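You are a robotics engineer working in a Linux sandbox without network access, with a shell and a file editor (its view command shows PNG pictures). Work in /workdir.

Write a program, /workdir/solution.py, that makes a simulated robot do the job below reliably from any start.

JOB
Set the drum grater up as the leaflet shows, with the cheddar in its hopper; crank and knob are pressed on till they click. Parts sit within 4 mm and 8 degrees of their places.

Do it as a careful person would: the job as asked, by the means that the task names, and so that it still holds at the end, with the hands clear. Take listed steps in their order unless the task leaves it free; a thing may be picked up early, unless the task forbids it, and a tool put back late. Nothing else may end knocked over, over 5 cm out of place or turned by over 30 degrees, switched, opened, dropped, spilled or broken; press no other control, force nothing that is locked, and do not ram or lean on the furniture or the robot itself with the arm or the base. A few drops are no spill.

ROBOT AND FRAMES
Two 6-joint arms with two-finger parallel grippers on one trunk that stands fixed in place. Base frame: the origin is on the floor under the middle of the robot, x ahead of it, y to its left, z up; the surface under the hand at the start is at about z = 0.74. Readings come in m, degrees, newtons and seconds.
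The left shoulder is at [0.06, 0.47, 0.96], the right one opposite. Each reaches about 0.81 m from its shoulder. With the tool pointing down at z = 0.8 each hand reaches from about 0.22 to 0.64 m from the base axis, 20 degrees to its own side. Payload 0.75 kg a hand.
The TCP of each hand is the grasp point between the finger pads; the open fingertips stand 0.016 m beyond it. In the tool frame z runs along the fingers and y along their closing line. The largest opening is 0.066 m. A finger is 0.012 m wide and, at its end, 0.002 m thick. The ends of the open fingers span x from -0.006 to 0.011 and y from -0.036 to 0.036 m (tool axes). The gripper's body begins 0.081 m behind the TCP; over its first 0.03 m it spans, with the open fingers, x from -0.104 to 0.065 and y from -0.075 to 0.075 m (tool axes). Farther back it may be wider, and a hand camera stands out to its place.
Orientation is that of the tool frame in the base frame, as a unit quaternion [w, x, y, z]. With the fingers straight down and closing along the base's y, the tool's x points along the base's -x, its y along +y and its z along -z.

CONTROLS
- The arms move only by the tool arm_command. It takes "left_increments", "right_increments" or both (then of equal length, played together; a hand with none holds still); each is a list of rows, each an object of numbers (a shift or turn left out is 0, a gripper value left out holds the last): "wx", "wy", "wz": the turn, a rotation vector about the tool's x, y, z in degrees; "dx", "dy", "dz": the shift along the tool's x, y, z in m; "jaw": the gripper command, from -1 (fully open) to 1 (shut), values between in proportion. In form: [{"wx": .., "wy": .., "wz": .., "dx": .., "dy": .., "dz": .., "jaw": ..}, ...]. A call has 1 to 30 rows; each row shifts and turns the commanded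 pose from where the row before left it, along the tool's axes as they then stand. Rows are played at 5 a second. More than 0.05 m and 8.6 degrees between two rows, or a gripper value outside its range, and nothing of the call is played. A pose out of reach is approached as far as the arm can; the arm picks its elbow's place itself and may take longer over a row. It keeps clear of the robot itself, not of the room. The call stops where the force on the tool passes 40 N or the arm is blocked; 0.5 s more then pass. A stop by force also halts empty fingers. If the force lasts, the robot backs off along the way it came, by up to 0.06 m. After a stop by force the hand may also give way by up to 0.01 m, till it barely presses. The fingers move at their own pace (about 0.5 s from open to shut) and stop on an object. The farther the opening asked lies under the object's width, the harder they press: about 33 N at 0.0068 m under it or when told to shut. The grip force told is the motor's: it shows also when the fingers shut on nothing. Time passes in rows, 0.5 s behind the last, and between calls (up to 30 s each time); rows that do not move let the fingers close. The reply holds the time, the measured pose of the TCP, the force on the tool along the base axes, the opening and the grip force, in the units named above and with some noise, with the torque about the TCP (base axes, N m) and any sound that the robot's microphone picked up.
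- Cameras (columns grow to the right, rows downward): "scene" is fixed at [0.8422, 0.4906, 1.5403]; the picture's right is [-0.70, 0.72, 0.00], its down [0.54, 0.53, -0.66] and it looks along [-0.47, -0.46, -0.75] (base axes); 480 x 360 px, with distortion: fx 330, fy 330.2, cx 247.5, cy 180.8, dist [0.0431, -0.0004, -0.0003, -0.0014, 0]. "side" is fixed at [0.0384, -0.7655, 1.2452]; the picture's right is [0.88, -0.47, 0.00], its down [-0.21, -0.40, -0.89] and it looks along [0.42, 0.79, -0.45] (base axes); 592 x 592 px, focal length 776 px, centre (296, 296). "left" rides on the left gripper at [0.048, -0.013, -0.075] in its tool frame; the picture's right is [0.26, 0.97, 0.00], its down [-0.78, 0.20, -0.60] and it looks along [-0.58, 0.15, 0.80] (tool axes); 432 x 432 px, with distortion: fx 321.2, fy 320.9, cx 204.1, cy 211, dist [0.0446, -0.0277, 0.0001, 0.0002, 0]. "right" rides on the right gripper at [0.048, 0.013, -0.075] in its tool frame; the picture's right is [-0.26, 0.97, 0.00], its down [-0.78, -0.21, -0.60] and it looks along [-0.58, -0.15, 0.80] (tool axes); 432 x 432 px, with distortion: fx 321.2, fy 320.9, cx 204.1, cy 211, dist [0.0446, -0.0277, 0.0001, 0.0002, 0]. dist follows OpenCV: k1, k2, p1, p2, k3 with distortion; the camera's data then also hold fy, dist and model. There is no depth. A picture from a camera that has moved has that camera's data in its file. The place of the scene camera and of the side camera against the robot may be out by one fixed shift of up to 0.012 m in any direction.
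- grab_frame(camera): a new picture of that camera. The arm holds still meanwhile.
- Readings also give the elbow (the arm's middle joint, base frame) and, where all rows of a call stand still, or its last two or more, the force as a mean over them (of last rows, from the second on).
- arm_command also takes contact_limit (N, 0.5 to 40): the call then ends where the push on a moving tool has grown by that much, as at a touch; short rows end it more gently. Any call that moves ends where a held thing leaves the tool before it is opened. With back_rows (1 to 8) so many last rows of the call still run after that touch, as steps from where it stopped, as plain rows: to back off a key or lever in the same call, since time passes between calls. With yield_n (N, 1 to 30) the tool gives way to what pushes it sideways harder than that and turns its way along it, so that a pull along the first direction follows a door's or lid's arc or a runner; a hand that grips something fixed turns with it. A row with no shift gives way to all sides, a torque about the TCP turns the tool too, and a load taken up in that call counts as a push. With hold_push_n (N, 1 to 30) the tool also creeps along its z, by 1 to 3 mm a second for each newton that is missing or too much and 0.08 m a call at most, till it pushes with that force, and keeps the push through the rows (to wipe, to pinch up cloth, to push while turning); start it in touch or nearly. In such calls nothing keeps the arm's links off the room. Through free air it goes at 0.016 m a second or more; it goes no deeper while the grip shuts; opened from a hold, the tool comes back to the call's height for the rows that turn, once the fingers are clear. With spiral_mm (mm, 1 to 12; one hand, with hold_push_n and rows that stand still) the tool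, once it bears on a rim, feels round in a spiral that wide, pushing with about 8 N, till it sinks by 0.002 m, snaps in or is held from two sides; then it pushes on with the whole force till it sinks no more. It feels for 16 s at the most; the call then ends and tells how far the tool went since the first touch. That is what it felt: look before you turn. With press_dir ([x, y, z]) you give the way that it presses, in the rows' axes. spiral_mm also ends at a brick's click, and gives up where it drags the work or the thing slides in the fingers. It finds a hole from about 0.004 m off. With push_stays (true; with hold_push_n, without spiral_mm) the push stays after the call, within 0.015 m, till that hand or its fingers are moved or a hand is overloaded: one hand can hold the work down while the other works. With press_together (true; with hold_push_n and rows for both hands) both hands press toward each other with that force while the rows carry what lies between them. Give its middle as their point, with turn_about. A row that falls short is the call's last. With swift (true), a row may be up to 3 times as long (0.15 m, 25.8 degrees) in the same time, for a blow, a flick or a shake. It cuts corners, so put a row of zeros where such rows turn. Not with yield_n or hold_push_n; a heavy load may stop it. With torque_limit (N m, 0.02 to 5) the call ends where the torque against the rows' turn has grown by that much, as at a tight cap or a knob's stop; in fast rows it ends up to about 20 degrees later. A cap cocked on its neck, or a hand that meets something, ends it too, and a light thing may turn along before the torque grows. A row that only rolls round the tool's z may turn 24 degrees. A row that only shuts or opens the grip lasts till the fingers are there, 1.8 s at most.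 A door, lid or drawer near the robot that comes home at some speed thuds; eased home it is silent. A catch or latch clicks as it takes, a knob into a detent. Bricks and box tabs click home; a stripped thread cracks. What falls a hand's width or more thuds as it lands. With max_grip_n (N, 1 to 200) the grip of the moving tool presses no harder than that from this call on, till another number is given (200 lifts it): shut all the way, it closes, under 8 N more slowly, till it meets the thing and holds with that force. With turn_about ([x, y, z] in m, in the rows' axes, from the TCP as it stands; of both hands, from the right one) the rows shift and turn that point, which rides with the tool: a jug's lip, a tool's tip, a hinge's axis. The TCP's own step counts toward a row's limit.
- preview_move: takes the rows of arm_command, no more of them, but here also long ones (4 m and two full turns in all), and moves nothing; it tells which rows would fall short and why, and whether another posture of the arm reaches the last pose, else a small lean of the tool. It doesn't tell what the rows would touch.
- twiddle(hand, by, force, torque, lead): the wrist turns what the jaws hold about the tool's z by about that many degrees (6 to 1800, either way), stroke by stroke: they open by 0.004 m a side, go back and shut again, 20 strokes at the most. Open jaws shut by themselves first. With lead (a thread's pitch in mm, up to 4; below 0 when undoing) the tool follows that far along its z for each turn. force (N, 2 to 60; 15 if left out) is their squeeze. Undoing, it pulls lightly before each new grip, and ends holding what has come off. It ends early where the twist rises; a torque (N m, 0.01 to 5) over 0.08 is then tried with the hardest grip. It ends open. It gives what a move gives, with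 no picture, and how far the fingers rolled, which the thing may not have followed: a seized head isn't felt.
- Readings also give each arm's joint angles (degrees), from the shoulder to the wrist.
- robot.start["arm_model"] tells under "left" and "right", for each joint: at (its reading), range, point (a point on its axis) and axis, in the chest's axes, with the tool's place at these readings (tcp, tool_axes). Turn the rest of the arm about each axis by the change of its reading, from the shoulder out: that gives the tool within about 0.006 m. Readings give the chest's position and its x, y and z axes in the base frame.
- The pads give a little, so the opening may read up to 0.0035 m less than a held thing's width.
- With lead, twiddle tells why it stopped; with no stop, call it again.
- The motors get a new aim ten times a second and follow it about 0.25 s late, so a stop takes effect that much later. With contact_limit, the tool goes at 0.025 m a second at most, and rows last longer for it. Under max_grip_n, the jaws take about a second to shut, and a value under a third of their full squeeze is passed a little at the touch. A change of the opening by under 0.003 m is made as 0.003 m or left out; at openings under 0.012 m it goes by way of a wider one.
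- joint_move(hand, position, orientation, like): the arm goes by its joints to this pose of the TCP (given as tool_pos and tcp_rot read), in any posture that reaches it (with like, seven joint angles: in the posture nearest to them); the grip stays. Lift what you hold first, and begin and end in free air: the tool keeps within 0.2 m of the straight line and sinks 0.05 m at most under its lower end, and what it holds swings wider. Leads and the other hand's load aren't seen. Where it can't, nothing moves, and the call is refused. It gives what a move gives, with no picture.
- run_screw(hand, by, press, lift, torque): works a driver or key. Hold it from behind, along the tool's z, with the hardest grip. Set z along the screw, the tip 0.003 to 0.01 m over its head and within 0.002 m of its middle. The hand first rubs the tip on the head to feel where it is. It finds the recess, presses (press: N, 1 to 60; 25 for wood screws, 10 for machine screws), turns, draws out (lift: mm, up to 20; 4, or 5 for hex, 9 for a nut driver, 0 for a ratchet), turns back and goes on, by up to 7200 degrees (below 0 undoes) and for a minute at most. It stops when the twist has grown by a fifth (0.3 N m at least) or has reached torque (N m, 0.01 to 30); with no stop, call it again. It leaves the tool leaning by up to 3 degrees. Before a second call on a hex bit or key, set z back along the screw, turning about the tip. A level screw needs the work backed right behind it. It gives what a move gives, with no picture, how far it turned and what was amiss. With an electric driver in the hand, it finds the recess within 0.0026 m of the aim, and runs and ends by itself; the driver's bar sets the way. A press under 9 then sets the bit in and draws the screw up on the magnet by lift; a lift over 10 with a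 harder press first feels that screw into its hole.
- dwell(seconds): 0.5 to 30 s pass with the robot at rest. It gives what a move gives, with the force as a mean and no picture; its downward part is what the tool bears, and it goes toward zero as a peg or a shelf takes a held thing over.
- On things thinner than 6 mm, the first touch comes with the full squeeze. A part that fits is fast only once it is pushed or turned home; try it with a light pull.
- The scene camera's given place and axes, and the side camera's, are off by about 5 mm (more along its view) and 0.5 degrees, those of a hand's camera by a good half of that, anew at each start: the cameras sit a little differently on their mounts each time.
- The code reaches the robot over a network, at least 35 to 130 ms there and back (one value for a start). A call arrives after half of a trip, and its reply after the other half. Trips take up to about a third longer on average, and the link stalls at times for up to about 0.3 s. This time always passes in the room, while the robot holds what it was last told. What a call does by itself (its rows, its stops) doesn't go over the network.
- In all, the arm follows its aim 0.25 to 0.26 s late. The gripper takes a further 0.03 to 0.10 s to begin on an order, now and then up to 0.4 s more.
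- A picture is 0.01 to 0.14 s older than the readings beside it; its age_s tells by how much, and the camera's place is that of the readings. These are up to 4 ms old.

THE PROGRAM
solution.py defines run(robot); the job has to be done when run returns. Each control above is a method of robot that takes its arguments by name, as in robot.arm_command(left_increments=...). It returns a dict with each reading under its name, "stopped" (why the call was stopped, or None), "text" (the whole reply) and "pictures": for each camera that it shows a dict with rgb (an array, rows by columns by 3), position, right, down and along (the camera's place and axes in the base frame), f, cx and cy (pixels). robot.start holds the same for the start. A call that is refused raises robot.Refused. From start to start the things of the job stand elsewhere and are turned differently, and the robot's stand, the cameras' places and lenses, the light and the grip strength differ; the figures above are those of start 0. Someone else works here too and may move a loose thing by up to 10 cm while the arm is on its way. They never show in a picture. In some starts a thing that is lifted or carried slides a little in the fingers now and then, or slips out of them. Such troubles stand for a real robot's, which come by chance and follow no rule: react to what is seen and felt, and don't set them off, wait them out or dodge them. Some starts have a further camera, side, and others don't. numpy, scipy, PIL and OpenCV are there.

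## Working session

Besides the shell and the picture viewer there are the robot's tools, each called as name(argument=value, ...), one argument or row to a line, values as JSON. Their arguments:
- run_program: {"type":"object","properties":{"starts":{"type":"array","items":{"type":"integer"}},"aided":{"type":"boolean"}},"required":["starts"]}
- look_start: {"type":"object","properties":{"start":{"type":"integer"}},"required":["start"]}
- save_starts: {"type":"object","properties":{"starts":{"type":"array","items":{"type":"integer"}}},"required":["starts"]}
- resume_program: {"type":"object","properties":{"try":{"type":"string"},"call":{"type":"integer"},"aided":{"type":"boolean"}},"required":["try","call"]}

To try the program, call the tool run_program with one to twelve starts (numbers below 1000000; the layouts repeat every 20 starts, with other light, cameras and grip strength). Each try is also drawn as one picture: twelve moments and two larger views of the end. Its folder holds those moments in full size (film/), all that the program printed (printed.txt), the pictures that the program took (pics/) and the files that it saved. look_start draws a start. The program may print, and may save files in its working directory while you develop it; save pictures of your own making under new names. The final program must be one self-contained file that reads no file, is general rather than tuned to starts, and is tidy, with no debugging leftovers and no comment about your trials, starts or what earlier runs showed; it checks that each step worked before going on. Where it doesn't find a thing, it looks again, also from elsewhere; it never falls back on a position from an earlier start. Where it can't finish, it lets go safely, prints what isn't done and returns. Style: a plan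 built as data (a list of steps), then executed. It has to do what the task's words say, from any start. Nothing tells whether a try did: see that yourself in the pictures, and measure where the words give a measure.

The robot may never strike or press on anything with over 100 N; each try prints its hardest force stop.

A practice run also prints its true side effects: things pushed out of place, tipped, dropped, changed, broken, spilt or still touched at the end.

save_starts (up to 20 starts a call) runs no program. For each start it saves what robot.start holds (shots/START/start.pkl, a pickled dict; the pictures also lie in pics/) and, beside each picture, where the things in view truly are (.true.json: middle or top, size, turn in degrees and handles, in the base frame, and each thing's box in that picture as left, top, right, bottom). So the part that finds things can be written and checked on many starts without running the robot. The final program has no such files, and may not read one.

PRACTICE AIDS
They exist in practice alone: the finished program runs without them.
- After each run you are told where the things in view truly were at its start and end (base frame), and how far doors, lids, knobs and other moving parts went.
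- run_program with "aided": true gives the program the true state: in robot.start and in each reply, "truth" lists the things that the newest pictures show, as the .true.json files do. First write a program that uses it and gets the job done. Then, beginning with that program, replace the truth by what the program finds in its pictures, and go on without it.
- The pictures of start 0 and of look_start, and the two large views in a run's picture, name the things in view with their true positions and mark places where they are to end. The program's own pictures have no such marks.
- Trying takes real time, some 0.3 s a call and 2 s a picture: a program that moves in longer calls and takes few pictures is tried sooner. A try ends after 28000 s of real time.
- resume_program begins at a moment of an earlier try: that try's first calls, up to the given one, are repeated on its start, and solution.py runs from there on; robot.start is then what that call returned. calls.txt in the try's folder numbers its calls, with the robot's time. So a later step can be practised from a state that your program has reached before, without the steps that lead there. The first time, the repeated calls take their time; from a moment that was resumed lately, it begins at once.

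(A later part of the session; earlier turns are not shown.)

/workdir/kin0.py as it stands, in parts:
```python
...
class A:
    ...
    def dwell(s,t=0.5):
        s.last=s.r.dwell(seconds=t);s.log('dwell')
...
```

```bash
cd /workdir && cat src/h_plan.py src/y_dev.py ex/e1.py build.sh dev.py t12.py
```

```text
# ---------------------------------------------------------------- keeping clear

def body_cloud(shape):
    return np.vstack([shape.corners, shape.edge, shape.skin])


BODY = Shape(wedge(BLACK, (-32, 30, -75, 75, -125), (-32, 30, -75, 75, -81)),
             wedge(BLACK, (30, 66, -26, 26, -104), (40, 66, -26, 26, -66)),
             wedge(BLACK, (-104, -30, -23, 23, -158), (-104, -55, -23, 23, -102)),
             wedge(BLACK, (-34, 34, -32, 32, -225), (-34, 34, -32, 32, -125)), spacing=12)
JAW = Shape(wedge(BLACK, (-23, 21, 5.4, 26, -45), (-1.5, 8.4, 0, 2, 16.5)),
            wedge(BLACK, (-30, 32, 2, 32, -81), (-24, 30, 4, 28, -43)), spacing=5)
BODY_CLOUD, JAW_CLOUD = body_cloud(BODY), np.vstack([body_cloud(JAW), FINGER.edge[FINGER.edge[:, 2] > 4 * MM]])
EASEL = Shape(wedge(PAPER, (-101, 100, -216, 216, 0), (51, 60, -216, 216, 268)), spacing=50)
STAND = Shape(wedge(BLACK, (-300, 150, -700, 700, 600), (-300, 150, -700, 700, 760)),
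              wedge(BLACK, (-200, 90, -110, 110, 700), (-200, 90, -110, 110, 1500)),
              block(BLACK, 200, 220, 700, 1000, (60, 470)), block(BLACK, 200, 220, 700, 1000, (60, -470)), spacing=200)
TIP = np.array([3.45, 0, 14.5]) * MM
HOME = {side: np.radians([20, -25, 105, 0, 85, 0]) for side in SIDES}


class Room:
    """What one arm has to keep clear of."""

    def __init__(self, belief, side, without=(), other_arm=True):
        self.belief, self.side, self.limb = belief, side, None
        solids = [(STAND, np.eye(4))] + [(EASEL if name == 'leaflet' else SHAPES[name], belief.pose(name))
                                         for name in belief.things if name not in without and belief.carrier(name) != side]
        if other_arm:
            q, gap, _ = belief.stances[OTHER[side]]
            tool = belief.tool_at(OTHER[side], q)
            solids += [(BODY, tool)] + [(JAW, T) for T in fingers(tool, gap)]
            self.limb = cKDTree(np.linspace(*linkage(OTHER[side], q)[2][2:4], 16))
        self.solids = [(shape, inv(T), apply(T, shape.middle)) for shape, T in solids]
        held = [apply(inv(belief.pose(side)) @ belief.pose(name), SHAPES[name].edge[::3])
                for name in belief.things if belief.carrier(name) == side and name not in without]
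        self.load = np.vstack([np.zeros((0, 3))] + held)

    def distances(self, points, far=0.04):
        out = np.minimum(points[:, 2] - TABLE_TOP, far)
        for shape, to_solid, centre in self.solids:
            near = np.flatnonzero(((points - centre) ** 2).sum(1) < (shape.radius + far) ** 2)
            if len(near):
                out[near] = np.minimum(out[near], shape.distance(apply(to_solid, points[near])))
        if self.limb:
            out = np.minimum(out, self.limb.query(points, distance_upper_bound=0.1)[0] - 0.045)
        return out

    def margin(self, tool, gap):
        """The fingers' and the load's least distance from anything; the gripper's body has to keep further off."""
        jaws = np.vstack([apply(T, JAW_CLOUD) for T in fingers(tool, gap)] + [apply(tool, self.load)])
        return min(self.distances(jaws).min(), self.distances(apply(tool, BODY_CLOUD)).min() - 6 * MM)

    def margin_at(self, q, gap):
        forearm = self.distances(np.linspace(*linkage(self.side, q)[2][2:4], 10), 0.09).min() - 0.05
        return min(forearm, self.margin(self.belief.tool_at(self.side, q), gap))

    def in_sight(self, eye, points):
        seen = np.ones(len(points), bool)
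        for shape, to_solid, _ in self.solids:
            seen &= ~shape.hides(apply(to_solid, eye), apply(to_solid, points))
        return seen

    def route(self, start, goal, gap):
        """Joint waypoints from start to goal that keep well clear, as far as the two ends let them."""
        ends = [(self.belief.tool_at(self.side, q), self.margin_at(q, gap)) for q in (start, goal)]

        def free(q):
            tool = self.belief.tool_at(self.side, q)
            wanted = min(margin - MM + 0.2 * max(apart(tool, T)[0] - 0.01, 0) for T, margin in ends)
            return self.margin_at(q, gap) > min(wanted, 0.025)

        def passable(a, b):
            count = int(np.abs(a - b) @ (0.6, 0.6, 0.4, 0.2, 0.2, 0.1) / 0.02) + 2
            return all(free(a + (b - a) * share) for share in RANDOM.permutation(np.linspace(0, 1, count)))

        def lifted(k, height, scatter):
            away = np.r_[RANDOM.normal(size=2) * scatter, height]
            return self.belief.joints_for(self.side, moved(ends[k][0], away - ends[k][0][:3, 2] * RANDOM.uniform(0, height)))

        def length(path):
            return sum(np.linalg.norm((a - b) * (2, 2, 1.5, 1, 1, 0.7)) for a, b in zip(path, path[1:]))

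        paths = [[start, goal]]
        for height in np.repeat((0.03, 0.06, 0.1, 0.15, 0.22), 8):
            up, down = lifted(0, height, height / 3), lifted(1, height, height / 3)
            over = (start + goal) / 2 + RANDOM.normal(size=6) * height - (0, 3 * height, 0, 0, 0, 0)
            for between in ([up], [down], [over], [up, down], [up, over, down], [up, HOME[self.side], down]):
                if all(allowed(q) for q in between):
                    paths.append([start, *between, goal])
        for path in sorted(paths, key=length):
            if all(map(free, path[1:-1])) and all(passable(a, b) for a, b in zip(path, path[1:])):
                return path[1:]
        raise Trouble('no clear way was found')


def strain(q):
    """A cost that grows toward the stretched elbow, the straight wrist and the joints' limits."""
    room = np.minimum(q - LIMITS[:, 0], LIMITS[:, 1] - q) / np.radians([20, 15, 35, 30, 25, 20])
    return np.sum(np.maximum(1 - room, 0) ** 2) + 0.08 * q[3] ** 2


def viewpoint(belief, side, points, distance, avoid=(), rise=45, prefer=None):
    """A posture from which a hand's camera sees some points well, from another side than those to avoid."""
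    room, centre, options = Room(belief, side), points.mean(0), []
    here, gap, _ = belief.stances[side]
    aim = frame(MOUNT[side][:3, 3], MOUNT[side][:3, :3] @ (0, -0.25, 1), Y)
    for reach, height, bearing, roll in product((1, 1.3, 1.7), (12, 25, 40, 55, 70, 85), range(0, 360, 20), (-40, 0, 40)):
        way = hinge(2, bearing * DEG) @ hinge(1, -height * DEG) @ X
        eye = centre + way * distance * reach
        q = belief.joints_for(side, frame(eye, -way, np.cross(way, Z)) @ pose(hinge(2, roll * DEG)) @ inv(aim))
        if q is not None:
            cost = (strain(q) + (reach - 1) + ((height - rise) / 45) ** 2 + 0.2 * np.abs(q - here).max()
                    + sum(3 * max(way @ unit(other - centre) - 0.3, 0) ** 2 for other in avoid)
                    + (0 if prefer is None else 1.5 * (1 - way @ prefer)))
            options.append((cost, q, eye))
    best = (np.inf, None)
    for cost, q, eye in sorted(options, key=lambda option: option[0]):
        if cost < best[0] and room.margin_at(q, gap if len(room.load) else OPEN) > 0.028:
            best = min(best, (cost + 4 * (1 - room.in_sight(eye, points).mean()), q), key=lambda pair: pair[0])
    if best[1] is None:
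        raise Trouble('there is no place to look from')
    return best[1]


# ---------------------------------------------------------------- grips and seats

Pinch = namedtuple('Pinch', 'at axis width cost', defaults=(0,))
Grasp = namedtuple('Grasp', 'tool width cost')
Seat = namedtuple('Seat', 'on pose depth lead')

# Where the fingertips may close on a part (mm in its own frame), and along which line.
PINCHES = {
    'base': [Pinch((40, 0, 20), X, 40), Pinch((40, 0, 20), Y, 40)],
    'bowl': [Pinch((42.8, 0, 32), rot(1, 7) @ X, 3)],
    'post': [Pinch((0, 0, 47), X, 32)],
    'barrel': [Pinch((0, 0, 79), Y, 48), Pinch((0, 0, 86), X, 48, 0.8), Pinch((0, 0, 9), X, 38, 1),
               Pinch((0, 0, 9), Y, 38, 1)],
    'drum': [Pinch((0, 0, 5), X, 57), Pinch((0, 0, 40), X, 50, 0.3)],
    'crank': [Pinch((12, 0, 5), Z, 10), Pinch((-31, 0, 12.5), X, 24), Pinch((-31, 0, 7), Y, 24)],
    'knob': [Pinch((0, 0, 18), X, 24)],
    'hopper': [Pinch((0, 0, 32), X, 46)],
    'cheddar': [Pinch((0, 0, 30), X, 32)],
    'pusher': [Pinch((0, 0, 51), X, 22), Pinch((0, 0, 27), X, 34)],
}

# Each part goes onto its seat along its own -z (the drum along +z), over a depth from the first touch;
# lead is the point of it that has to find the way in.
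SEATS = {
    'bowl': Seat('base', shift(-0.038, 0, 0.012), 0.004, (0, 0, 0)),
    'post': Seat('base', shift(0.040, 0, 0.012), 0.022, (0, 0, 0)),
    'barrel': Seat('post', shift(0, 0, 0.062), 0.016, (0, 0, 0)),
    'drum': Seat('barrel', pose(rot(1, 90), (-0.049, 0, 0.050)), 0.068, (0, 0, 0.082)),
    'crank': Seat('drum', shift(0.031, 0, 0.094), 0.013, (-0.031, 0, 0)),
    'knob': Seat('crank', shift(0.031, 0, 0.010), 0.020, (0, 0, 0)),
    'hopper': Seat('barrel', shift(0, 0, 0.082), 0.010, (0, 0, 0)),
    'cheddar': Seat('hopper', shift(0, 0, -0.008), 0.060, (0, 0, 0)),
    'pusher': Seat('hopper', shift(0, 0, 0.034), 0.018, (0, 0, 0)),
}


def grasps(name):
    """Tool poses in the part's frame, from all round each line on which the fingers may close."""
    for pinch, twin, way in product(PINCHES[name], twins(name, 15), (1, -1)):
        if way < 0 and len(twins(name)) > 1 and name != 'bowl':
            continue
        level = twin @ frame(np.array(pinch.at) * MM, np.cross(pinch.axis, X if pinch.axis[1] else Y), way * pinch.axis)
        for angle in range(0, 360, 10):
            yield Grasp(level @ pose(hinge(1, angle * DEG)) @ shift(*-TIP), pinch.width * MM, pinch.cost)


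VERB=[True]
def say(*a):
    if VERB[0]: print(*a)
def overlay(b,v,sc=1.5,names=None):
    im=cv2.resize((255*np.clip(v.rgb[:,:,::-1]/210.,0,1)**.8).astype(np.uint8),None,fx=sc,fy=sc,interpolation=cv2.INTER_CUBIC)
    for t in traces_in(b,v,b.things+[v.side] if names is None else names,1):
        for x,y in (t.uv+0.5)*sc-0.5: cv2.circle(im,(int(x*16),int(y*16)),8,(0,255,0),-1,cv2.LINE_AA,4)
    return im[::-1,::-1].copy()
def align(b,TR):
    ns=[n for n in b.things if n in TR and n not in('leaflet',) and b.carrier(n) is None]
    A=np.array([middle(n,b.pose(n))[:2] for n in ns]);B=np.array([TR[n]['centre'][:2] for n in ns])
    x=least_squares(lambda x:np.r_[((A-[.4,0])@hinge(2,x[2])[:2,:2].T+[.4,0]+x[:2]-B).ravel(),x[2]*0.01],np.r_[np.median(B-A,0),0],loss='cauchy',f_scale=.001).x
    return shift(x[0],x[1],0)@about(np.array([.4,0,0]),hinge(2,x[2]))
import pickle,time
np.set_printoptions(suppress=True,linewidth=200,precision=2)
NM={'grater base':'base','grater post':'post','grater barrel':'barrel','grating drum':'drum','grater hopper':'hopper','cheddar block':'cheddar','grater pusher':'pusher','small blue bowl':'bowl','grater crank':'crank','grater knob':'knob','grater leaflet':'leaflet'}
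def tname(t): return NM.get(t['name']) or ('left board' if t['size'][2]>0.015 else 'right board')
DEV=dict(calls=0,truth={},t=0)
def dev_log(*a):
    with open('log.pk','ab') as f: pickle.dump(a,f)
def dev_sent(rig,orders,last,reply,options):
    DEV['t']=reply['time_s']
    if last:
        for h in orders: a=rig.arms[h];dev_log('sent',DEV['calls'],h,orders[h],a.told,a.heading,a.q,options,{k:v for k,v in reply.items() if k not in('pictures','truth')})
    extra=[l for l in reply['text'].split('\n') if l and not l.startswith(('left_','right_','time_s','chest','truth'))]
    extra=[l for l in extra if not l.lower().startswith(('played','all rows'))]
    if reply['stopped'] or extra: say('  !!',DEV['calls'],reply['stopped'],' / '.join(extra)[:400])
def dev_look(rig,side,q): dev_log('look',DEV['calls'],side,q,rig.arms[side].q)
class Spy:
    def __init__(s,r): s.r=r;s.start=r.start;s.Refused=r.Refused
    def __getattr__(s,k):
        def f(**kw):
            o=getattr(s.r,k)(**kw);DEV['calls']+=1
            if k=='grab_frame' and o.get('truth'): DEV['truth'].update({tname(t):t for t in o['truth']})
            return o
        return f
def dev_views(b,views,tag,names=None):
    n=f"{DEV['calls']:03d}_{tag.replace(' ','')}";cv2.imwrite(n+'.jpg',np.hstack([overlay(b,v,1.5,names) for v in views]))
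    pickle.dump((b.__dict__,[dict(side=v.side,rgb=v.rgb,f=v.focal[0],fy=v.focal[1],cx=v.centre[0],cy=v.centre[1],dist=v.lens,gain=v.gain,st={h:tuple(x) for h,x in v.stances.items()}) for v in views],DEV['truth']),open(n+'.pk','wb'))
def dev_err(b,names):
    TR=DEV['truth']
    if not TR: return ''
    W=DEV.get('W',np.eye(4))
    return ' '.join(f"{n}{((middle(n,W@b.pose(n))-TR[n]['centre'])*1000).round(1)} tilt {np.degrees(np.arccos(np.clip(b.pose(n)[2,2],-1,1))):.1f}/{TR[n]['tilt']}" for n in names if n in TR and n in b)
import copyreg
copyreg.pickle(Stance,lambda s:(tuple,(tuple(s),)))
def dev_save(rig,tag):
    pickle.dump((DEV,tag,rig.belief.__dict__,{h:a.__dict__ for h,a in rig.arms.items()},{k:v for k,v in rig.__dict__.items() if k not in('robot','belief','arms','views')}),open(f"state_{DEV['calls']:03d}.pk",'wb'));say('== state',tag,'call',DEV['calls'],'t',DEV['t'],'cpu',round(time.process_time()))
def dev_load(rig):
    import os
    rig.robot=Spy(rig.robot)
    if rig.robot.start['time_s']<1: return 0
    d,tag,b,a,r=pickle.load(open(open('/workdir/resume.txt').read().strip(),'rb'));DEV.update(d);rig.belief.__dict__.update(b);rig.__dict__.update(r)
    rig.belief.stances={h:Stance(*s) for h,s in b['stances'].items()}
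    for h in a: rig.arms[h].__dict__.update(a[h])
    return tag
def run(robot):
    rig=Rig(robot);dev_load(rig);b=rig.belief;rng=np.random.default_rng(1)
    rig.follow('left',[HOME['left']]);print(rig.heard[:1500])
    for h in('right','left'):
        k=0
        while k<12:
            p=np.array([rng.uniform(.3,.48),rng.uniform(-.05,.3)*-SIDES[h]*(k%2),rng.uniform(.93,1)]);az=np.degrees(np.arctan2(*(p-SHOULDER[h])[1::-1]))+rng.uniform(-50,50)
            T=pose(rot(2,az)@rot(1,180-rng.uniform(10,60))@rot(2,rng.uniform(-50,50)),p);q=b.joints_for(h,moved(T,[0,0,.04]))
            if q is None or b.joints_for(h,T) is None: continue
            k+=1;print(h,np.degrees(q));rig.follow(h,[q]);rig.slide(h,T);rig.look(h);rig.steer(h,T,shift(0,0,.04),spread(.5,1.5),5)
            T=moved(b.pose(h),[0,0,-.012]);rig.slide(h,T,.02);rig.steer(h,T,inv(pose(T[:3,:3])),spread(.5,1.5),0)
        rig.follow(h,[HOME[h]])
    print('.\n'*1500)
#!/bin/bash
# build.sh dev [extra files] | final
cd /workdir
if [ "$1" = final ]; then cat src/_head.py src/[a-x]_*.py src/z_*.py | grep -v '#DEV' > solution.py
else shift; (echo "import os;os.environ['OPENBLAS_NUM_THREADS']='1'"; cat src/_head.py src/[a-z]_*.py "$@") > solution.py; fi
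python3 -m py_compile solution.py
import glob,pickle,time,sys,os
os.environ['OPENBLAS_NUM_THREADS']='1'
for f in sorted(glob.glob('/workdir/src/*.py')): exec(compile(open(f).read(),f,'exec'))
cv2.setNumThreads(1)
np.set_printoptions(suppress=True,linewidth=200,precision=2)
NM={'grater base':'base','grater post':'post','grater barrel':'barrel','grating drum':'drum','grater hopper':'hopper','cheddar block':'cheddar','grater pusher':'pusher','small blue bowl':'bowl','grater crank':'crank','grater knob':'knob','grater leaflet':'leaflet'}
def tname(t): return NM.get(t['name']) or ('left board' if t['size'][2]>0.015 else 'right board')
def loadsv(s):
    b=Belief();V=[];home={h:inverse(h,pose(rot(1,180),(0.28,-SIDES[h]*0.5,1.05))) for h in SIDES}
    for h in SIDES: b.add((h,-1),np.eye(4),spread(.35,.1));b.stances[h]=Stance(home[h],0.066,(h,-1))
    for h in SIDES:
        for i in range(5):
            p=pickle.load(open(f'/workdir/sv/{s}/s{h[0]}{i}.pkl','rb'))['pic']
            C=frame(p['position'],p['along'],p['down']);b.add((h,i),np.eye(4),spread(.35,.1))
            v=View(h,p,{**b.stances,h:Stance(inverse(h,C@inv(MOUNT[h])),0.066,(h,i))});v.balance(C);V.append(v)
    return b,V,{tname(t):t for t in pickle.load(open(f'/workdir/sv/{s}/start.pk','rb'))['truth']}

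from dev import *
VERB[0]=len(sys.argv)==2
for s in map(int,sys.argv[1:]):
    t0=time.process_time();b,V,TR=loadsv(s)
    refine(b,V,SIDES,(12,6,3,1.5),learn=False)
    find_slabs(b,V);m=refine(b,V,list(SLABS)+list(SIDES),(2,1),learn=False);t1=time.process_time();sc={}
    find_leaflet(b,V);find_table(b,V)
    for n in RESTS: sc[n]=find_part(b,V,n)
    m=refine(b,V,[n for n in b.things if n!='leaflet']+list(SIDES));t2=time.process_time()
    o=[];W=align(b,TR)
    for n in b.things:
        if n not in TR: continue
        T=W@b.pose(n);e=(middle(n,T)-TR[n]['centre'])*1000
        if n=='left board': e[2]+=4
        if n=='leaflet': e=(T[:3,3]+[0,0,.133]-TR[n]['centre'])*1000
        tl=np.degrees(np.arccos(np.clip(T[2,2],-1,1)))-TR[n]['tilt']
        if np.linalg.norm(e)>2.2 or abs(tl)>3.5 or sc.get(n,1)<.55: o.append(f"{n[:4]} {np.linalg.norm(e):.1f}/{tl:.0f} {sc.get(n,0)*100:.0f},{m.get(n,[0])[0]*100:.0f}")
    print(s,f'{t1-t0:.0f}s {t2-t1:.0f}s',b.table.ravel()[[0,1,3]],' | '.join(o),flush=True)
    pickle.dump(b,open(f'sv/{s}/belief.pkl','wb'))
    ims=[overlay(b,v,1) for v in V];cv2.imwrite(f'v/s{s}.png',np.vstack([np.hstack(ims[:5]),np.hstack(ims[5:])]))
```

```bash
cd /workdir && grep -v '^\.$' runs/011_start15/printed.txt | grep -v '!!' | cut -c1-200 | sed -n 91,220p; grep '!!' runs/011_start15/printed.txt | cut -c1-200 | sed 's/[0-9.-]\+/N/g' | sort | uniq -c | sort -rn | head
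```

```text
   steer [-1.08  0.41  0.14  0.48  1.38 -0.14]
   steer [-0.5  -1.79  0.18  1.    1.54 -0.  ]
   steer [-1.09 -0.77  0.33  0.9   1.52  0.01]
   steer [-1.51 -1.54 -2.93 -0.33  0.41  0.04]
right [ 54.4   31.79  51.87  13.64  85.31 -52.87]
   steer [-0.87 -0.87  0.76  0.2  -0.05 -0.09]
   steer [-0.87 -0.87  0.92  0.2  -0.04 -0.09]
   steer [ 0.66  1.12  1.25 -0.28  0.41  0.05]
   steer [ 0.3   1.28 -0.58 -0.37  0.46  0.15]
   steer [-0.69 -1.3  -2.13  0.12  0.5   0.06]
   steer [-1.22 -1.02 -1.72  0.1   0.51 -0.02]
   steer [-1.08 -0.09 -2.62 -0.19  0.21 -0.18]
right [ 55.49  22.74  78.4  -42.96  61.54 117.45]
   steer [ 2.19  0.85 -2.74 -0.18  0.14  0.16]
   steer [-1.93  1.71 -0.23 -0.27  0.36  0.41]
   steer [ 0.17  0.83  0.2   0.1   1.22 -0.05]
   steer [-0.61  0.08  0.01  0.31  1.05 -0.03]
   steer [-0.69  0.18 -0.09  0.29  1.05 -0.02]
   steer [ 0.43 -0.95 -0.13  0.55  1.39  0.18]
   steer [-0.55 -1.09 -1.85 -0.31  0.13 -0.07]
left [ 42.7   25.88  74.72  37.29  42.46 -23.92]
   steer [-1.02  1.25 -0.17 -0.18  0.06  0.16]
   steer [-3.4  -0.84 -2.1   0.06 -0.3  -0.08]
   steer [ 0.83 -1.5   0.15 -1.02  0.63  0.47]
   steer [ 0.79 -0.4   0.01 -1.32  0.7  -0.05]
   steer [-0.71  0.46  0.01 -1.54  0.36 -0.44]
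   steer [-0.94 -0.49 -0.12 -1.49  0.31  0.4 ]
   steer [-0.89 -0.1  -4.17  0.24  0.21 -0.21]
left [ 45.09  40.08  44.14  19.11  82.7  -48.16]
   steer [-0.39 -0.94 -0.86 -0.04  0.02 -0.05]
   steer [ 0.69  0.19  1.82 -0.12  0.36  0.05]
   steer [-0.7   0.45  0.25 -0.22  0.26  0.13]
   steer [-0.63  0.36  0.57 -0.18  0.27  0.11]
   steer [ 0.03 -1.29 -0.22  0.22  0.57 -0.  ]
   steer [-0.51  1.33 -0.84 -0.47  0.57 -0.13]
   steer [-0.6   0.75 -0.94  0.23  0.1   0.05]
left [ 68.32  13.89  94.28 -33.14  37.93  56.88]
   steer [ 0.33 -1.67  0.93 -0.    0.2  -0.35]
   steer [-0.4  -1.46 -1.4  -0.23  0.68  0.29]
   steer [-1.97  1.54  0.41  0.1   0.94  0.06]
   steer [-2.29  0.07 -0.15  0.51  0.97 -0.28]
   steer [ 0.85 -0.96 -0.35  0.79  1.71 -0.26]
   steer [-1.25  0.4  -0.23  0.61  1.33 -0.15]
   steer [-1.    2.44 -3.51  0.72  0.18 -0.11]
left [32.08  5.69 97.18 18.23 43.25  0.07]
   steer [-0.13 -0.49  0.65 -0.12 -0.02  0.34]
   steer [-1.1   0.72 -0.87 -0.52 -0.14 -0.05]
   steer [-0.59 -1.35 -1.25  0.03  0.11  0.01]
   steer [ 0.54  1.58 -0.11 -1.93  0.17  0.  ]
   steer [-2.11 -0.85 -0.51 -1.46 -0.45  0.28]
   steer [ 1.78 -0.48 -0.73 -1.57  0.5  -0.16]
   steer [-0.27  0.41 -1.58  0.17  0.16 -0.05]
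left [ 49.78  22.39  81.68  12.66  33.79 -13.68]
   steer [-0.95  0.76 -0.04  0.05 -0.18 -0.08]
   steer [-1.1  -0.65 -0.79  0.39  0.2   0.06]
   steer [-1.22  0.37 -1.1   0.13  0.22  0.34]
   steer [-0.38  1.62 -1.35 -0.2   0.47 -0.14]
   steer [-0.53 -1.32 -0.22 -1.53  0.54 -0.03]
   steer [ 0.02  0.35 -0.57 -1.98  0.82  0.15]
   steer [-1.8  -0.31 -3.36  0.19  0.14 -0.1 ]
left [ 28.57  -7.55 112.19  13.63  45.07 -11.93]
   steer [-0.26  2.1   0.81 -0.33  0.33 -0.  ]
   steer [-1.26  1.07 -0.85  0.    0.12 -0.26]
   steer [-0.84  0.9  -1.19  0.04  0.25 -0.14]
   steer [ 1.76 -0.9  -0.25 -1.17  0.93  0.36]
   steer [-1.67 -0.34 -0.29 -1.43  0.18  0.03]
   steer [-0.29 -0.2  -0.22 -1.72  0.54 -0.03]
   steer [-0.68 -0.12 -2.44  0.19  0.28 -0.19]
left [ 57.61  20.36  79.36  11.2   56.79 -33.92]
   steer [ 0.54  2.68 -0.03 -0.18 -0.21 -0.01]
   steer [-1.1  -2.46 -1.6   0.85 -0.36  0.22]
   steer [-0.14 -1.11 -0.71 -1.6   1.03  0.25]
   steer [-1.68  0.79 -0.65 -2.27  0.84 -0.04]
   steer [ 1.24 -1.3  -0.92 -1.85  1.59 -0.21]
   steer [-0.95  1.18 -0.9  -2.79  1.28  0.35]
   steer [-1.29  0.61 -4.25  0.29  0.5   0.05]
left [ 39.58   4.46 100.17 -30.81  45.21   8.88]
   steer [-0.1   1.21  1.97  0.13  0.17 -0.14]
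   steer [ 0.08  0.63 -0.13  0.51  0.31 -0.19]
   steer [ 0.24  0.82 -0.32  0.48  0.36 -0.01]
   steer [ 0.03  1.56 -0.78  0.39  0.42  0.01]
   steer [-0.63 -1.28 -0.1   1.44  0.24 -0.05]
   steer [-0.7  -0.92 -0.2   1.47  0.24 -0.04]
   steer [ 0.46  1.63 -1.4   0.13  0.04 -0.11]
left [52.08 35.92 55.17  0.5  68.27 35.32]
   steer [-1.69  0.11 -1.52  0.03 -0.34  0.1 ]
   steer [ 0.07 -1.08 -2.17  0.29  0.15 -0.17]
   steer [ 2.39  0.93  1.8   0.44  0.11 -0.23]
   steer [1.91 1.69 1.15 0.36 0.15 0.24]
   steer [ 1.32  1.53  1.04  0.44  0.05 -0.12]
   steer [-0.3   0.53  0.55  0.68 -0.31 -0.12]
   steer [ 1.83 -2.66  3.2  -0.47 -0.42 -0.36]
left [ 46.41  -5.02 117.03 -31.87  42.13  90.9 ]
   steer [ 1.23 -0.26  0.69 -0.52  0.13  0.27]
   steer [-0.01 -0.68 -0.6  -0.48 -0.06  0.04]
   steer [-0.34 -0.88 -1.26 -0.45 -0.06  0.08]
   steer [-1.7   1.53  0.05 -0.75  0.8   0.12]
   steer [-2.04 -1.05 -0.17 -0.14  0.85 -0.35]
   steer [ 1.21 -0.75  0.1  -0.17  1.76  0.08]
   steer [-0.52  1.23 -2.01  0.3   0.24  0.2 ]
left [ 66.58  22.69  77.64 -22.23  58.53   1.61]
   steer [-1.54 -1.96 -0.25  0.37 -0.24 -0.04]
   steer [-1.03  1.71 -2.21 -0.35 -0.04  0.36]
   steer [ 1.31 -0.12  0.46  1.98  0.25 -0.43]
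   steer [-0.98 -0.15  0.22  2.02 -0.28 -0.21]
   steer [-0.32  0.75 -0.88  1.95  0.02  0.24]
   steer [-1.6  -0.41 -0.82  2.3  -0.28 -0.04]
   steer [-0.29  1.26 -2.72  0.37  0.4  -0.17]
left [ 32.95   1.38 103.82  15.89  48.38 -76.23]
   steer [ 0.82  1.71 -0.57 -0.01  0.35  0.13]
   steer [-1.52 -0.46 -0.83  0.55 -0.25 -0.51]
   steer [ 1.01  0.59 -1.61  0.33  0.29  0.28]
   steer [ 1.11  0.47 -0.41 -0.19  1.55  0.18]
   steer [-0.56 -0.07 -0.15 -0.15  1.52  0.2 ]
   steer [ 0.05  0.09 -0.23 -0.19  1.74 -0.37]
   steer [-1.09 -0.47 -1.93  0.25  0.12 -0.17]

     98   !! N None left joints allow a turn about the tool's z of: [N, N]
     91   !! N None right joints allow a turn about the tool's z of: [N, N]
```

View /workdir/start0/pics/000_side.png

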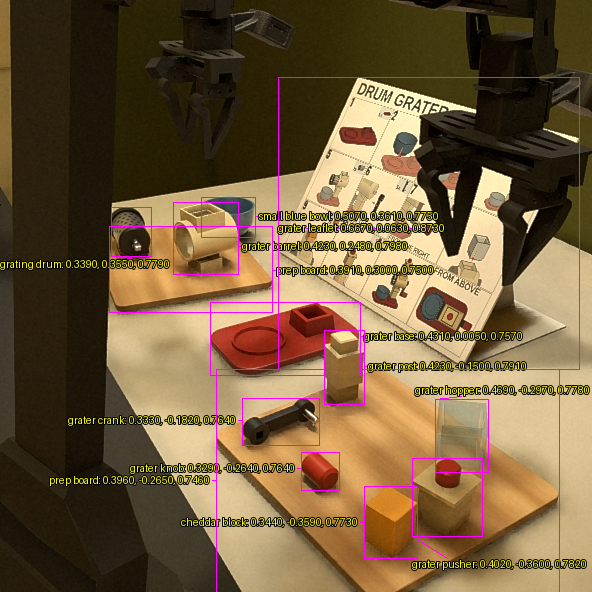

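```bash
cd /workdir && cat > t14.py <<'E'
from dev import *
L=[];f=open('runs/011_start15/log.pk','rb')
while True:
    try:L.append(pickle.load(f))
    except EOFError:break
prev={}
n=0
for e in L:
    if e[0]=='look':
        print('look',np.degrees(e[3]-e[4]).round(2));continue
    _,c,h,orders,told,head,q,opt,r=e
    if h in prev and n<50:
        n+=1;print(c,h[0],len(orders),'dtold',np.degrees(told-prev[h][0]).round(2),'dq',np.degrees(q-prev[h][1]).round(2),'told-q',np.degrees(told-q).round(2))
    prev[h]=(told,q)
E
python3 t14.py | head -62
```

```text
3 r 6 dtold [ 0.35  0.68  7.21  0.94 -6.5  -2.86] dq [ 0.1   0.84  6.32  1.1  -6.5  -3.01] told-q [ 0.16  0.25  0.81  0.2  -0.51 -0.33]
look [-0.03 -0.19  0.38 -0.02 -0.14 -0.05]
5 r 1 dtold [-0.61  0.    0.    0.98  0.   -0.78] dq [-0.36  0.06  0.21  0.93 -0.19 -0.89] told-q [-0.09  0.19  0.6   0.26 -0.32 -0.21]
6 r 1 dtold [-0.51 -0.   -0.    1.46  0.69 -1.02] dq [-0.53  0.07  0.06  1.47  0.5  -1.22] told-q [-0.07  0.12  0.53  0.26 -0.13 -0.02]
7 r 1 dtold [-0.22  0.    0.    0.67 -0.45 -0.35] dq [-0.16 -0.01  0.01  0.7  -0.09 -0.  ] told-q [-0.13  0.13  0.53  0.22 -0.49 -0.37]
8 r 1 dtold [-0.08  0.    0.    0.    0.   -0.38] dq [-0.01  0.02  0.08  0.02 -0.44 -0.38] told-q [-0.2   0.11  0.44  0.21 -0.05 -0.36]
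9 r 1 dtold [-0.18 -0.   -0.    0.34  0.65 -0.29] dq [-0.29  0.04  0.03  0.31  0.51 -0.7 ] told-q [-0.08  0.07  0.41  0.23  0.08  0.05]
10 r 6 dtold [-0.    0.59  1.4   0.4  -2.13 -0.95] dq [-0.04  0.52  0.72  0.37 -1.11 -0.8 ] told-q [-0.04  0.14  1.1   0.25 -0.94 -0.1 ]
11 r 24 dtold [ 11.58 -16.9   17.52 -75.65  -5.43 155.31] dq [ 11.41 -15.13  18.36 -75.31  -6.19 155.48] told-q [ 0.12 -1.63  0.26 -0.08 -0.18 -0.27]
12 r 6 dtold [-0.36  4.84  3.98 -2.98 -3.79  5.85] dq [-0.24  2.72  3.73 -2.91 -4.08  5.3 ] told-q [ 0.01  0.49  0.5  -0.16  0.11  0.27]
look [ 0.1  -0.14  0.33 -0.23  0.06  0.33]
14 r 1 dtold [ 0.58 -0.   -0.   -0.57  1.12  0.85] dq [ 0.36  0.08  0.19 -0.48  0.89  1.1 ] told-q [ 0.23  0.41  0.31 -0.25  0.34  0.02]
15 r 1 dtold [ 0.2   0.    0.   -0.88  0.    0.53] dq [ 0.34  0.13  0.01 -1.22  0.4   0.7 ] told-q [ 0.09  0.28  0.29  0.08 -0.06 -0.15]
16 r 1 dtold [ 0.    0.    0.   -0.13 -0.61  0.3 ] dq [-0.    0.05 -0.01 -0.   -0.28  0.  ] told-q [ 0.09  0.24  0.3  -0.05 -0.38  0.15]
17 r 1 dtold [ 0.    0.    0.   -0.21  0.    0.35] dq [ 0.    0.01  0.01 -0.   -0.02  0.09] told-q [ 0.09  0.22  0.29 -0.25 -0.36  0.41]
18 r 1 dtold [ 0.    0.    0.   -0.24  0.    0.29] dq [ 0.01 -0.    0.   -0.39  0.02  0.7 ] told-q [ 0.08  0.23  0.29 -0.1  -0.38 -0.  ]
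19 r 6 dtold [ 0.    0.94  1.05 -1.15 -1.06  1.96] dq [ 0.01  0.58  1.04 -1.2  -1.23  2.12] told-q [ 0.06  0.59  0.3  -0.06 -0.2  -0.15]
20 r 16 dtold [ -0.84   5.08 -27.52  54.38  17.64 -99.94] dq [  -0.7     5.3   -26.81   54.01   17.29 -100.11] told-q [-0.08  0.37 -0.41  0.31  0.15  0.01]
21 r 6 dtold [ 0.65  0.55  7.46  0.04 -7.45  0.96] dq [ 0.49  0.41  6.74 -0.01 -6.99  1.2 ] told-q [ 0.08  0.51  0.31  0.36 -0.31 -0.23]
look [ 0.01 -0.2   0.34 -0.07 -0.15  0.14]
23 r 1 dtold [ 0.    0.    0.   -0.99 -0.36 -0.71] dq [-0.    0.14  0.02 -0.8  -0.08 -0.89] told-q [ 0.09  0.37  0.3   0.17 -0.59 -0.05]
24 r 1 dtold [ 0.81  0.    0.   -1.96 -0.35  2.78] dq [ 0.55  0.06 -0.02 -1.7  -0.71  2.49] told-q [ 0.35  0.31  0.32 -0.09 -0.23  0.24]
25 r 1 dtold [ 0.   -0.   -1.53  0.92  1.36 -1.21] dq [ 0.16  0.01 -0.49  0.38  0.5  -0.71] told-q [ 0.19  0.3  -0.72  0.45  0.63 -0.26]
26 r 1 dtold [ 0.   -0.    0.   -0.68  0.55  0.83] dq [ 0.01  0.03 -0.6  -0.17  0.99  0.41] told-q [ 0.17  0.27 -0.12 -0.06  0.19  0.16]
27 r 1 dtold [ 0.    0.33  0.   -0.12  0.21  0.  ] dq [-0.01  0.08  0.03 -0.02  0.14 -0.  ] told-q [ 0.19  0.52 -0.15 -0.15  0.26  0.17]
28 r 6 dtold [ 0.    0.44  2.64 -0.07 -2.47  0.16] dq [ 0.06  0.53  1.98 -0.47 -1.74  0.3 ] told-q [ 0.13  0.44  0.5   0.24 -0.47  0.02]
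29 r 15 dtold [  4.05 -22.76  20.96 -16.19 -13.84  86.91] dq [  4.04 -20.93  21.3  -16.03 -14.17  86.9 ] told-q [ 0.13 -1.39  0.17  0.08 -0.14  0.03]
30 r 6 dtold [-0.08  4.27  5.01 -2.19 -6.46  3.43] dq [ 0.17  2.08  5.36 -2.9  -6.71  4.21] told-q [-0.11  0.8  -0.18  0.79  0.11 -0.74]
look [ 0.05 -0.13  0.23 -0.33 -0.03  0.29]
32 r 1 dtold [ 0.79 -0.   -0.   -2.77  0.65  2.7 ] dq [ 0.51  0.12  0.03 -2.2   0.12  2.09] told-q [ 0.16  0.69 -0.21  0.22  0.64 -0.13]
33 r 1 dtold [ 0.59 -0.   -0.   -1.63  0.36  1.69] dq [ 0.46  0.1  -0.03 -1.28  0.84  1.3 ] told-q [ 0.29  0.58 -0.18 -0.12  0.16  0.26]
34 r 1 dtold [ 0.39  0.    0.   -1.1  -0.63  1.14] dq [ 0.46  0.1  -0.   -1.21 -0.28  1.21] told-q [ 0.22  0.48 -0.17 -0.01 -0.18  0.19]
35 r 1 dtold [ 0.    0.    0.   -0.19  0.    0.28] dq [ 0.04  0.05 -0.03 -0.4  -0.07  0.38] told-q [ 0.18  0.43 -0.14  0.2  -0.11  0.09]
36 r 1 dtold [ 0.3  -0.   -0.   -0.8   0.88  0.9 ] dq [ 0.16 -0.03 -0.01 -0.21  0.61  0.7 ] told-q [ 0.33  0.46 -0.13 -0.39  0.16  0.29]
37 r 6 dtold [ 0.    0.79  1.43 -1.09 -2.26  1.49] dq [ 0.18  0.66  0.98 -1.38 -1.81  1.43] told-q [ 0.15  0.59  0.32 -0.1  -0.29  0.35]
38 r 16 dtold [ -18.2     9.04  -20.74   60.23    7.42 -103.81] dq [ -18.07    9.11  -20.03   59.79    7.27 -103.41] told-q [ 0.03  0.52 -0.39  0.34 -0.14 -0.05]
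39 r 6 dtold [ 0.63  1.64  6.24  3.29 -6.26 -4.74] dq [ 0.44  1.68  5.33  3.32 -5.97 -4.6 ] told-q [ 0.21  0.48  0.53  0.31 -0.42 -0.19]
look [-0.04 -0.18  0.35  0.01 -0.16 -0.01]
41 r 1 dtold [-0.85  0.    0.    1.05  0.   -1.11] dq [-0.6   0.02  0.39  1.2  -0.21 -1.4 ] told-q [-0.04  0.46  0.14  0.16 -0.2   0.1 ]
42 r 1 dtold [-0.34 -0.   -0.    1.96  0.68 -1.8 ] dq [-0.34  0.01  0.04  1.88  0.52 -1.61] told-q [-0.05  0.46  0.1   0.24 -0.04 -0.09]
43 r 1 dtold [ 0.    0.    0.    0.08 -0.68 -0.18] dq [-0.03  0.02 -0.02 -0.09 -0.62  0.01] told-q [-0.02  0.44  0.13  0.41 -0.09 -0.28]
44 r 1 dtold [ 0.   -0.   -0.    0.25  0.79 -0.28] dq [-0.    0.01  0.08  0.59  0.18 -0.6 ] told-q [-0.01  0.42  0.05  0.08  0.52  0.04]
45 r 1 dtold [-0.12 -0.   -0.    0.16  0.24 -0.16] dq [-0.07 -0.01  0.22  0.11  0.04 -0.21] told-q [-0.07  0.43 -0.17  0.13  0.73  0.08]
46 r 6 dtold [ 0.    0.77  1.31  1.33 -2.07 -1.81] dq [-0.13  0.76  0.7   1.29 -0.92 -1.79] told-q [ 0.07  0.43  0.44  0.16 -0.42  0.07]
47 r 21 dtold [ 23.62 -27.79  29.02 -84.36  12.21 135.54] dq [ 23.34 -26.4   29.46 -84.22  11.4  135.5 ] told-q [ 0.34 -0.95 -0.    0.01  0.38  0.1 ]
48 r 6 dtold [ 0.12  5.46  4.03 -4.2  -5.39  7.24] dq [ 0.2   3.92  3.85 -4.65 -4.99  7.62] told-q [ 0.27  0.59  0.18  0.46 -0.02 -0.28]
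look [ 0.15 -0.06  0.15 -0.16  0.17  0.29]
50 r 1 dtold [ 0.31 -0.   -0.   -0.26  0.93  0.58] dq [ 0.36  0.02  0.1  -0.03  0.82  0.38] told-q [ 0.21  0.58  0.08  0.22  0.09 -0.08]
51 r 1 dtold [ 0.    0.    0.   -0.51 -0.72  0.45] dq [ 0.03  0.05 -0.01 -0.59 -0.2   0.51] told-q [ 0.18  0.52  0.09  0.3  -0.43 -0.14]
52 r 6 dtold [ 0.    1.22  1.16 -1.74 -1.36  2.54] dq [ 0.12  1.16  1.11 -1.7  -1.42  2.69] told-q [ 0.06  0.58  0.14  0.26 -0.37 -0.29]
53 r 17 dtold [ -17.24   18.76  -46.81   54.03    1.89 -105.8 ] dq [ -17.02   18.88  -46.31   53.98    1.6  -105.9 ] told-q [-0.16  0.45 -0.36  0.32 -0.08 -0.2 ]
54 r 6 dtold [ 0.16  0.88  7.15  0.22 -7.25 -0.11] dq [-0.01  0.8   6.52  0.41 -6.99 -0.21] told-q [ 0.01  0.53  0.28  0.12 -0.34 -0.1 ]
look [ 0.03 -0.17  0.33 -0.2  -0.14  0.22]
56 r 1 dtold [ 0.    0.    0.    0.06 -0.55 -0.14] dq [-0.01  0.19 -0.01 -0.19 -0.12  0.12] told-q [ 0.02  0.35  0.29  0.38 -0.77 -0.36]
57 r 1 dtold [ 0.    0.   -1.86  0.26  1.14 -0.27] dq [-0.    0.01 -1.11  0.51  0.29 -0.7 ] told-q [ 0.02  0.34 -0.47  0.13  0.08  0.07]
58 r 1 dtold [ 0.    0.15  0.   -0.65  0.91  0.92] dq [-0.02 -0.01 -0.01 -0.52  0.5   0.8 ] told-q [ 0.04  0.49 -0.45  0.    0.48  0.19]
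59 r 1 dtold [ 0.    0.17  0.    0.75  0.41 -0.93] dq [ 0.02  0.12 -0.09  0.22  1.1  -0.49] told-q [ 0.02  0.54 -0.36  0.53 -0.21 -0.24]
look [-0.06 -0.14  0.18 -0.11 -0.04  0.1 ]
look [-0.07 -0.13  0.33  0.04 -0.1  -0.19]
look [-0.03 -0.18  0.34  0.01 -0.12 -0.07]
look [ 0.03 -0.14  0.21 -0.09 -0.04  0.1 ]
look [ 0.11 -0.16  0.37 -0.3   0.02  0.35]
```

```bash
cd /workdir && cat > solution.py <<'E'
import numpy as np,pickle
np.set_printoptions(suppress=True,linewidth=200,precision=2)
def run(robot):
    L=[];f=open('out.txt','w')
    def rec(tag,r):
        q=np.array(r['right_joint angles'])[[0,1,3,4,5,6]];p=np.array(r['right_tool_pos'])*1000
        L.append((tag,{k:v for k,v in r.items() if k not in('pictures','truth')}))
        print(tag,r['time_s'],q,p,file=f)
    def go(tag,rows,**k): rec(tag,robot.arm_command(right_increments=rows,**k))
    def dw(n=2):
        for i in range(n): rec('  dwell',robot.dwell(seconds=0.5))
    go('init',[dict(dy=.03,dx=.01,wx=-4)]*6);dw(3)
    go('dz3',[dict(dz=.003)]);dw(3)
    go('zero',[dict(dz=0)]);go('zero',[dict(dz=0)])
    go('dz10',[dict(dz=.010)]);dw(3)
    go('zero',[dict(dz=0)]);go('zero',[dict(dz=0)])
    for i in range(10): go('wz.15',[dict(wz=.15)])
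    for i in range(10): go('wz-.15',[dict(wz=-.15)])
    for i in range(14): go('dy.4',[dict(dy=.0004)])
    dw(2)
    for i in range(14): go('dy-.4',[dict(dy=-.0004)])
    dw(2)
    for i in range(14): go('dz.4',[dict(dz=.0004)])
    go('slow',[dict(dz=.001)]*10);dw(3)
    go('zero',[dict(dz=0)]*5)
    pickle.dump(L,open('L.pk','wb'))
E
```

```text
(no output)
```

run_program(
  starts=[15],
  aided=true,
)

```text
start 15: the program ran to its end; ended at 81 s after 87 calls; force stops 0; side effects: none; picture: runs/012_start15/film.png
truly, at the start (base frame, m): grater base middle [0.492, 0.047, 0.757], turned -74.0 degrees; grater post middle [0.433, -0.193, 0.791], turned -165.0 degrees; grater barrel middle [0.38, 0.258, 0.798], turned 102.0 degrees; grating drum middle [0.394, 0.38, 0.779], turned 82.0 degrees; grater hopper middle [0.523, -0.297, 0.778], turned 165.0 degrees; cheddar block middle [0.428, -0.26, 0.773], turned -178.0 degrees; grater pusher middle [0.448, -0.321, 0.782], turned 93.0 degrees; small blue bowl middle [0.567, 0.441, 0.775], turned 171.0 degrees; grater crank middle [0.371, -0.145, 0.764], turned 5.0 degrees; grater knob middle [0.365, -0.227, 0.764], turned 5.0 degrees; prep board middle [0.432, -0.23, 0.746], turned -85.0 degrees; prep board middle [0.445, 0.325, 0.75], turned -98.0 degrees; grater leaflet middle [0.725, 0.108, 0.873], turned -87.0 degrees
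truly, at the end (base frame, m): grater base middle [0.492, 0.047, 0.757], turned -74.0 degrees; grater post middle [0.433, -0.193, 0.791], turned -165.0 degrees; grater barrel middle [0.38, 0.258, 0.798], turned 102.0 degrees; grating drum middle [0.394, 0.38, 0.779], turned 82.0 degrees; grater hopper middle [0.523, -0.297, 0.778], turned 165.0 degrees; cheddar block middle [0.428, -0.26, 0.773], turned -178.0 degrees; grater pusher middle [0.448, -0.321, 0.782], turned 93.0 degrees; small blue bowl middle [0.567, 0.441, 0.775], turned 171.0 degrees; grater crank middle [0.371, -0.145, 0.764], turned 5.0 degrees; grater knob middle [0.365, -0.227, 0.764], turned 5.0 degrees; prep board middle [0.445, 0.325, 0.75], turned -98.0 degrees; prep board middle [0.432, -0.23, 0.746], turned -85.0 degrees; grater leaflet middle [0.725, 0.108, 0.873], turned -87.0 degrees
```

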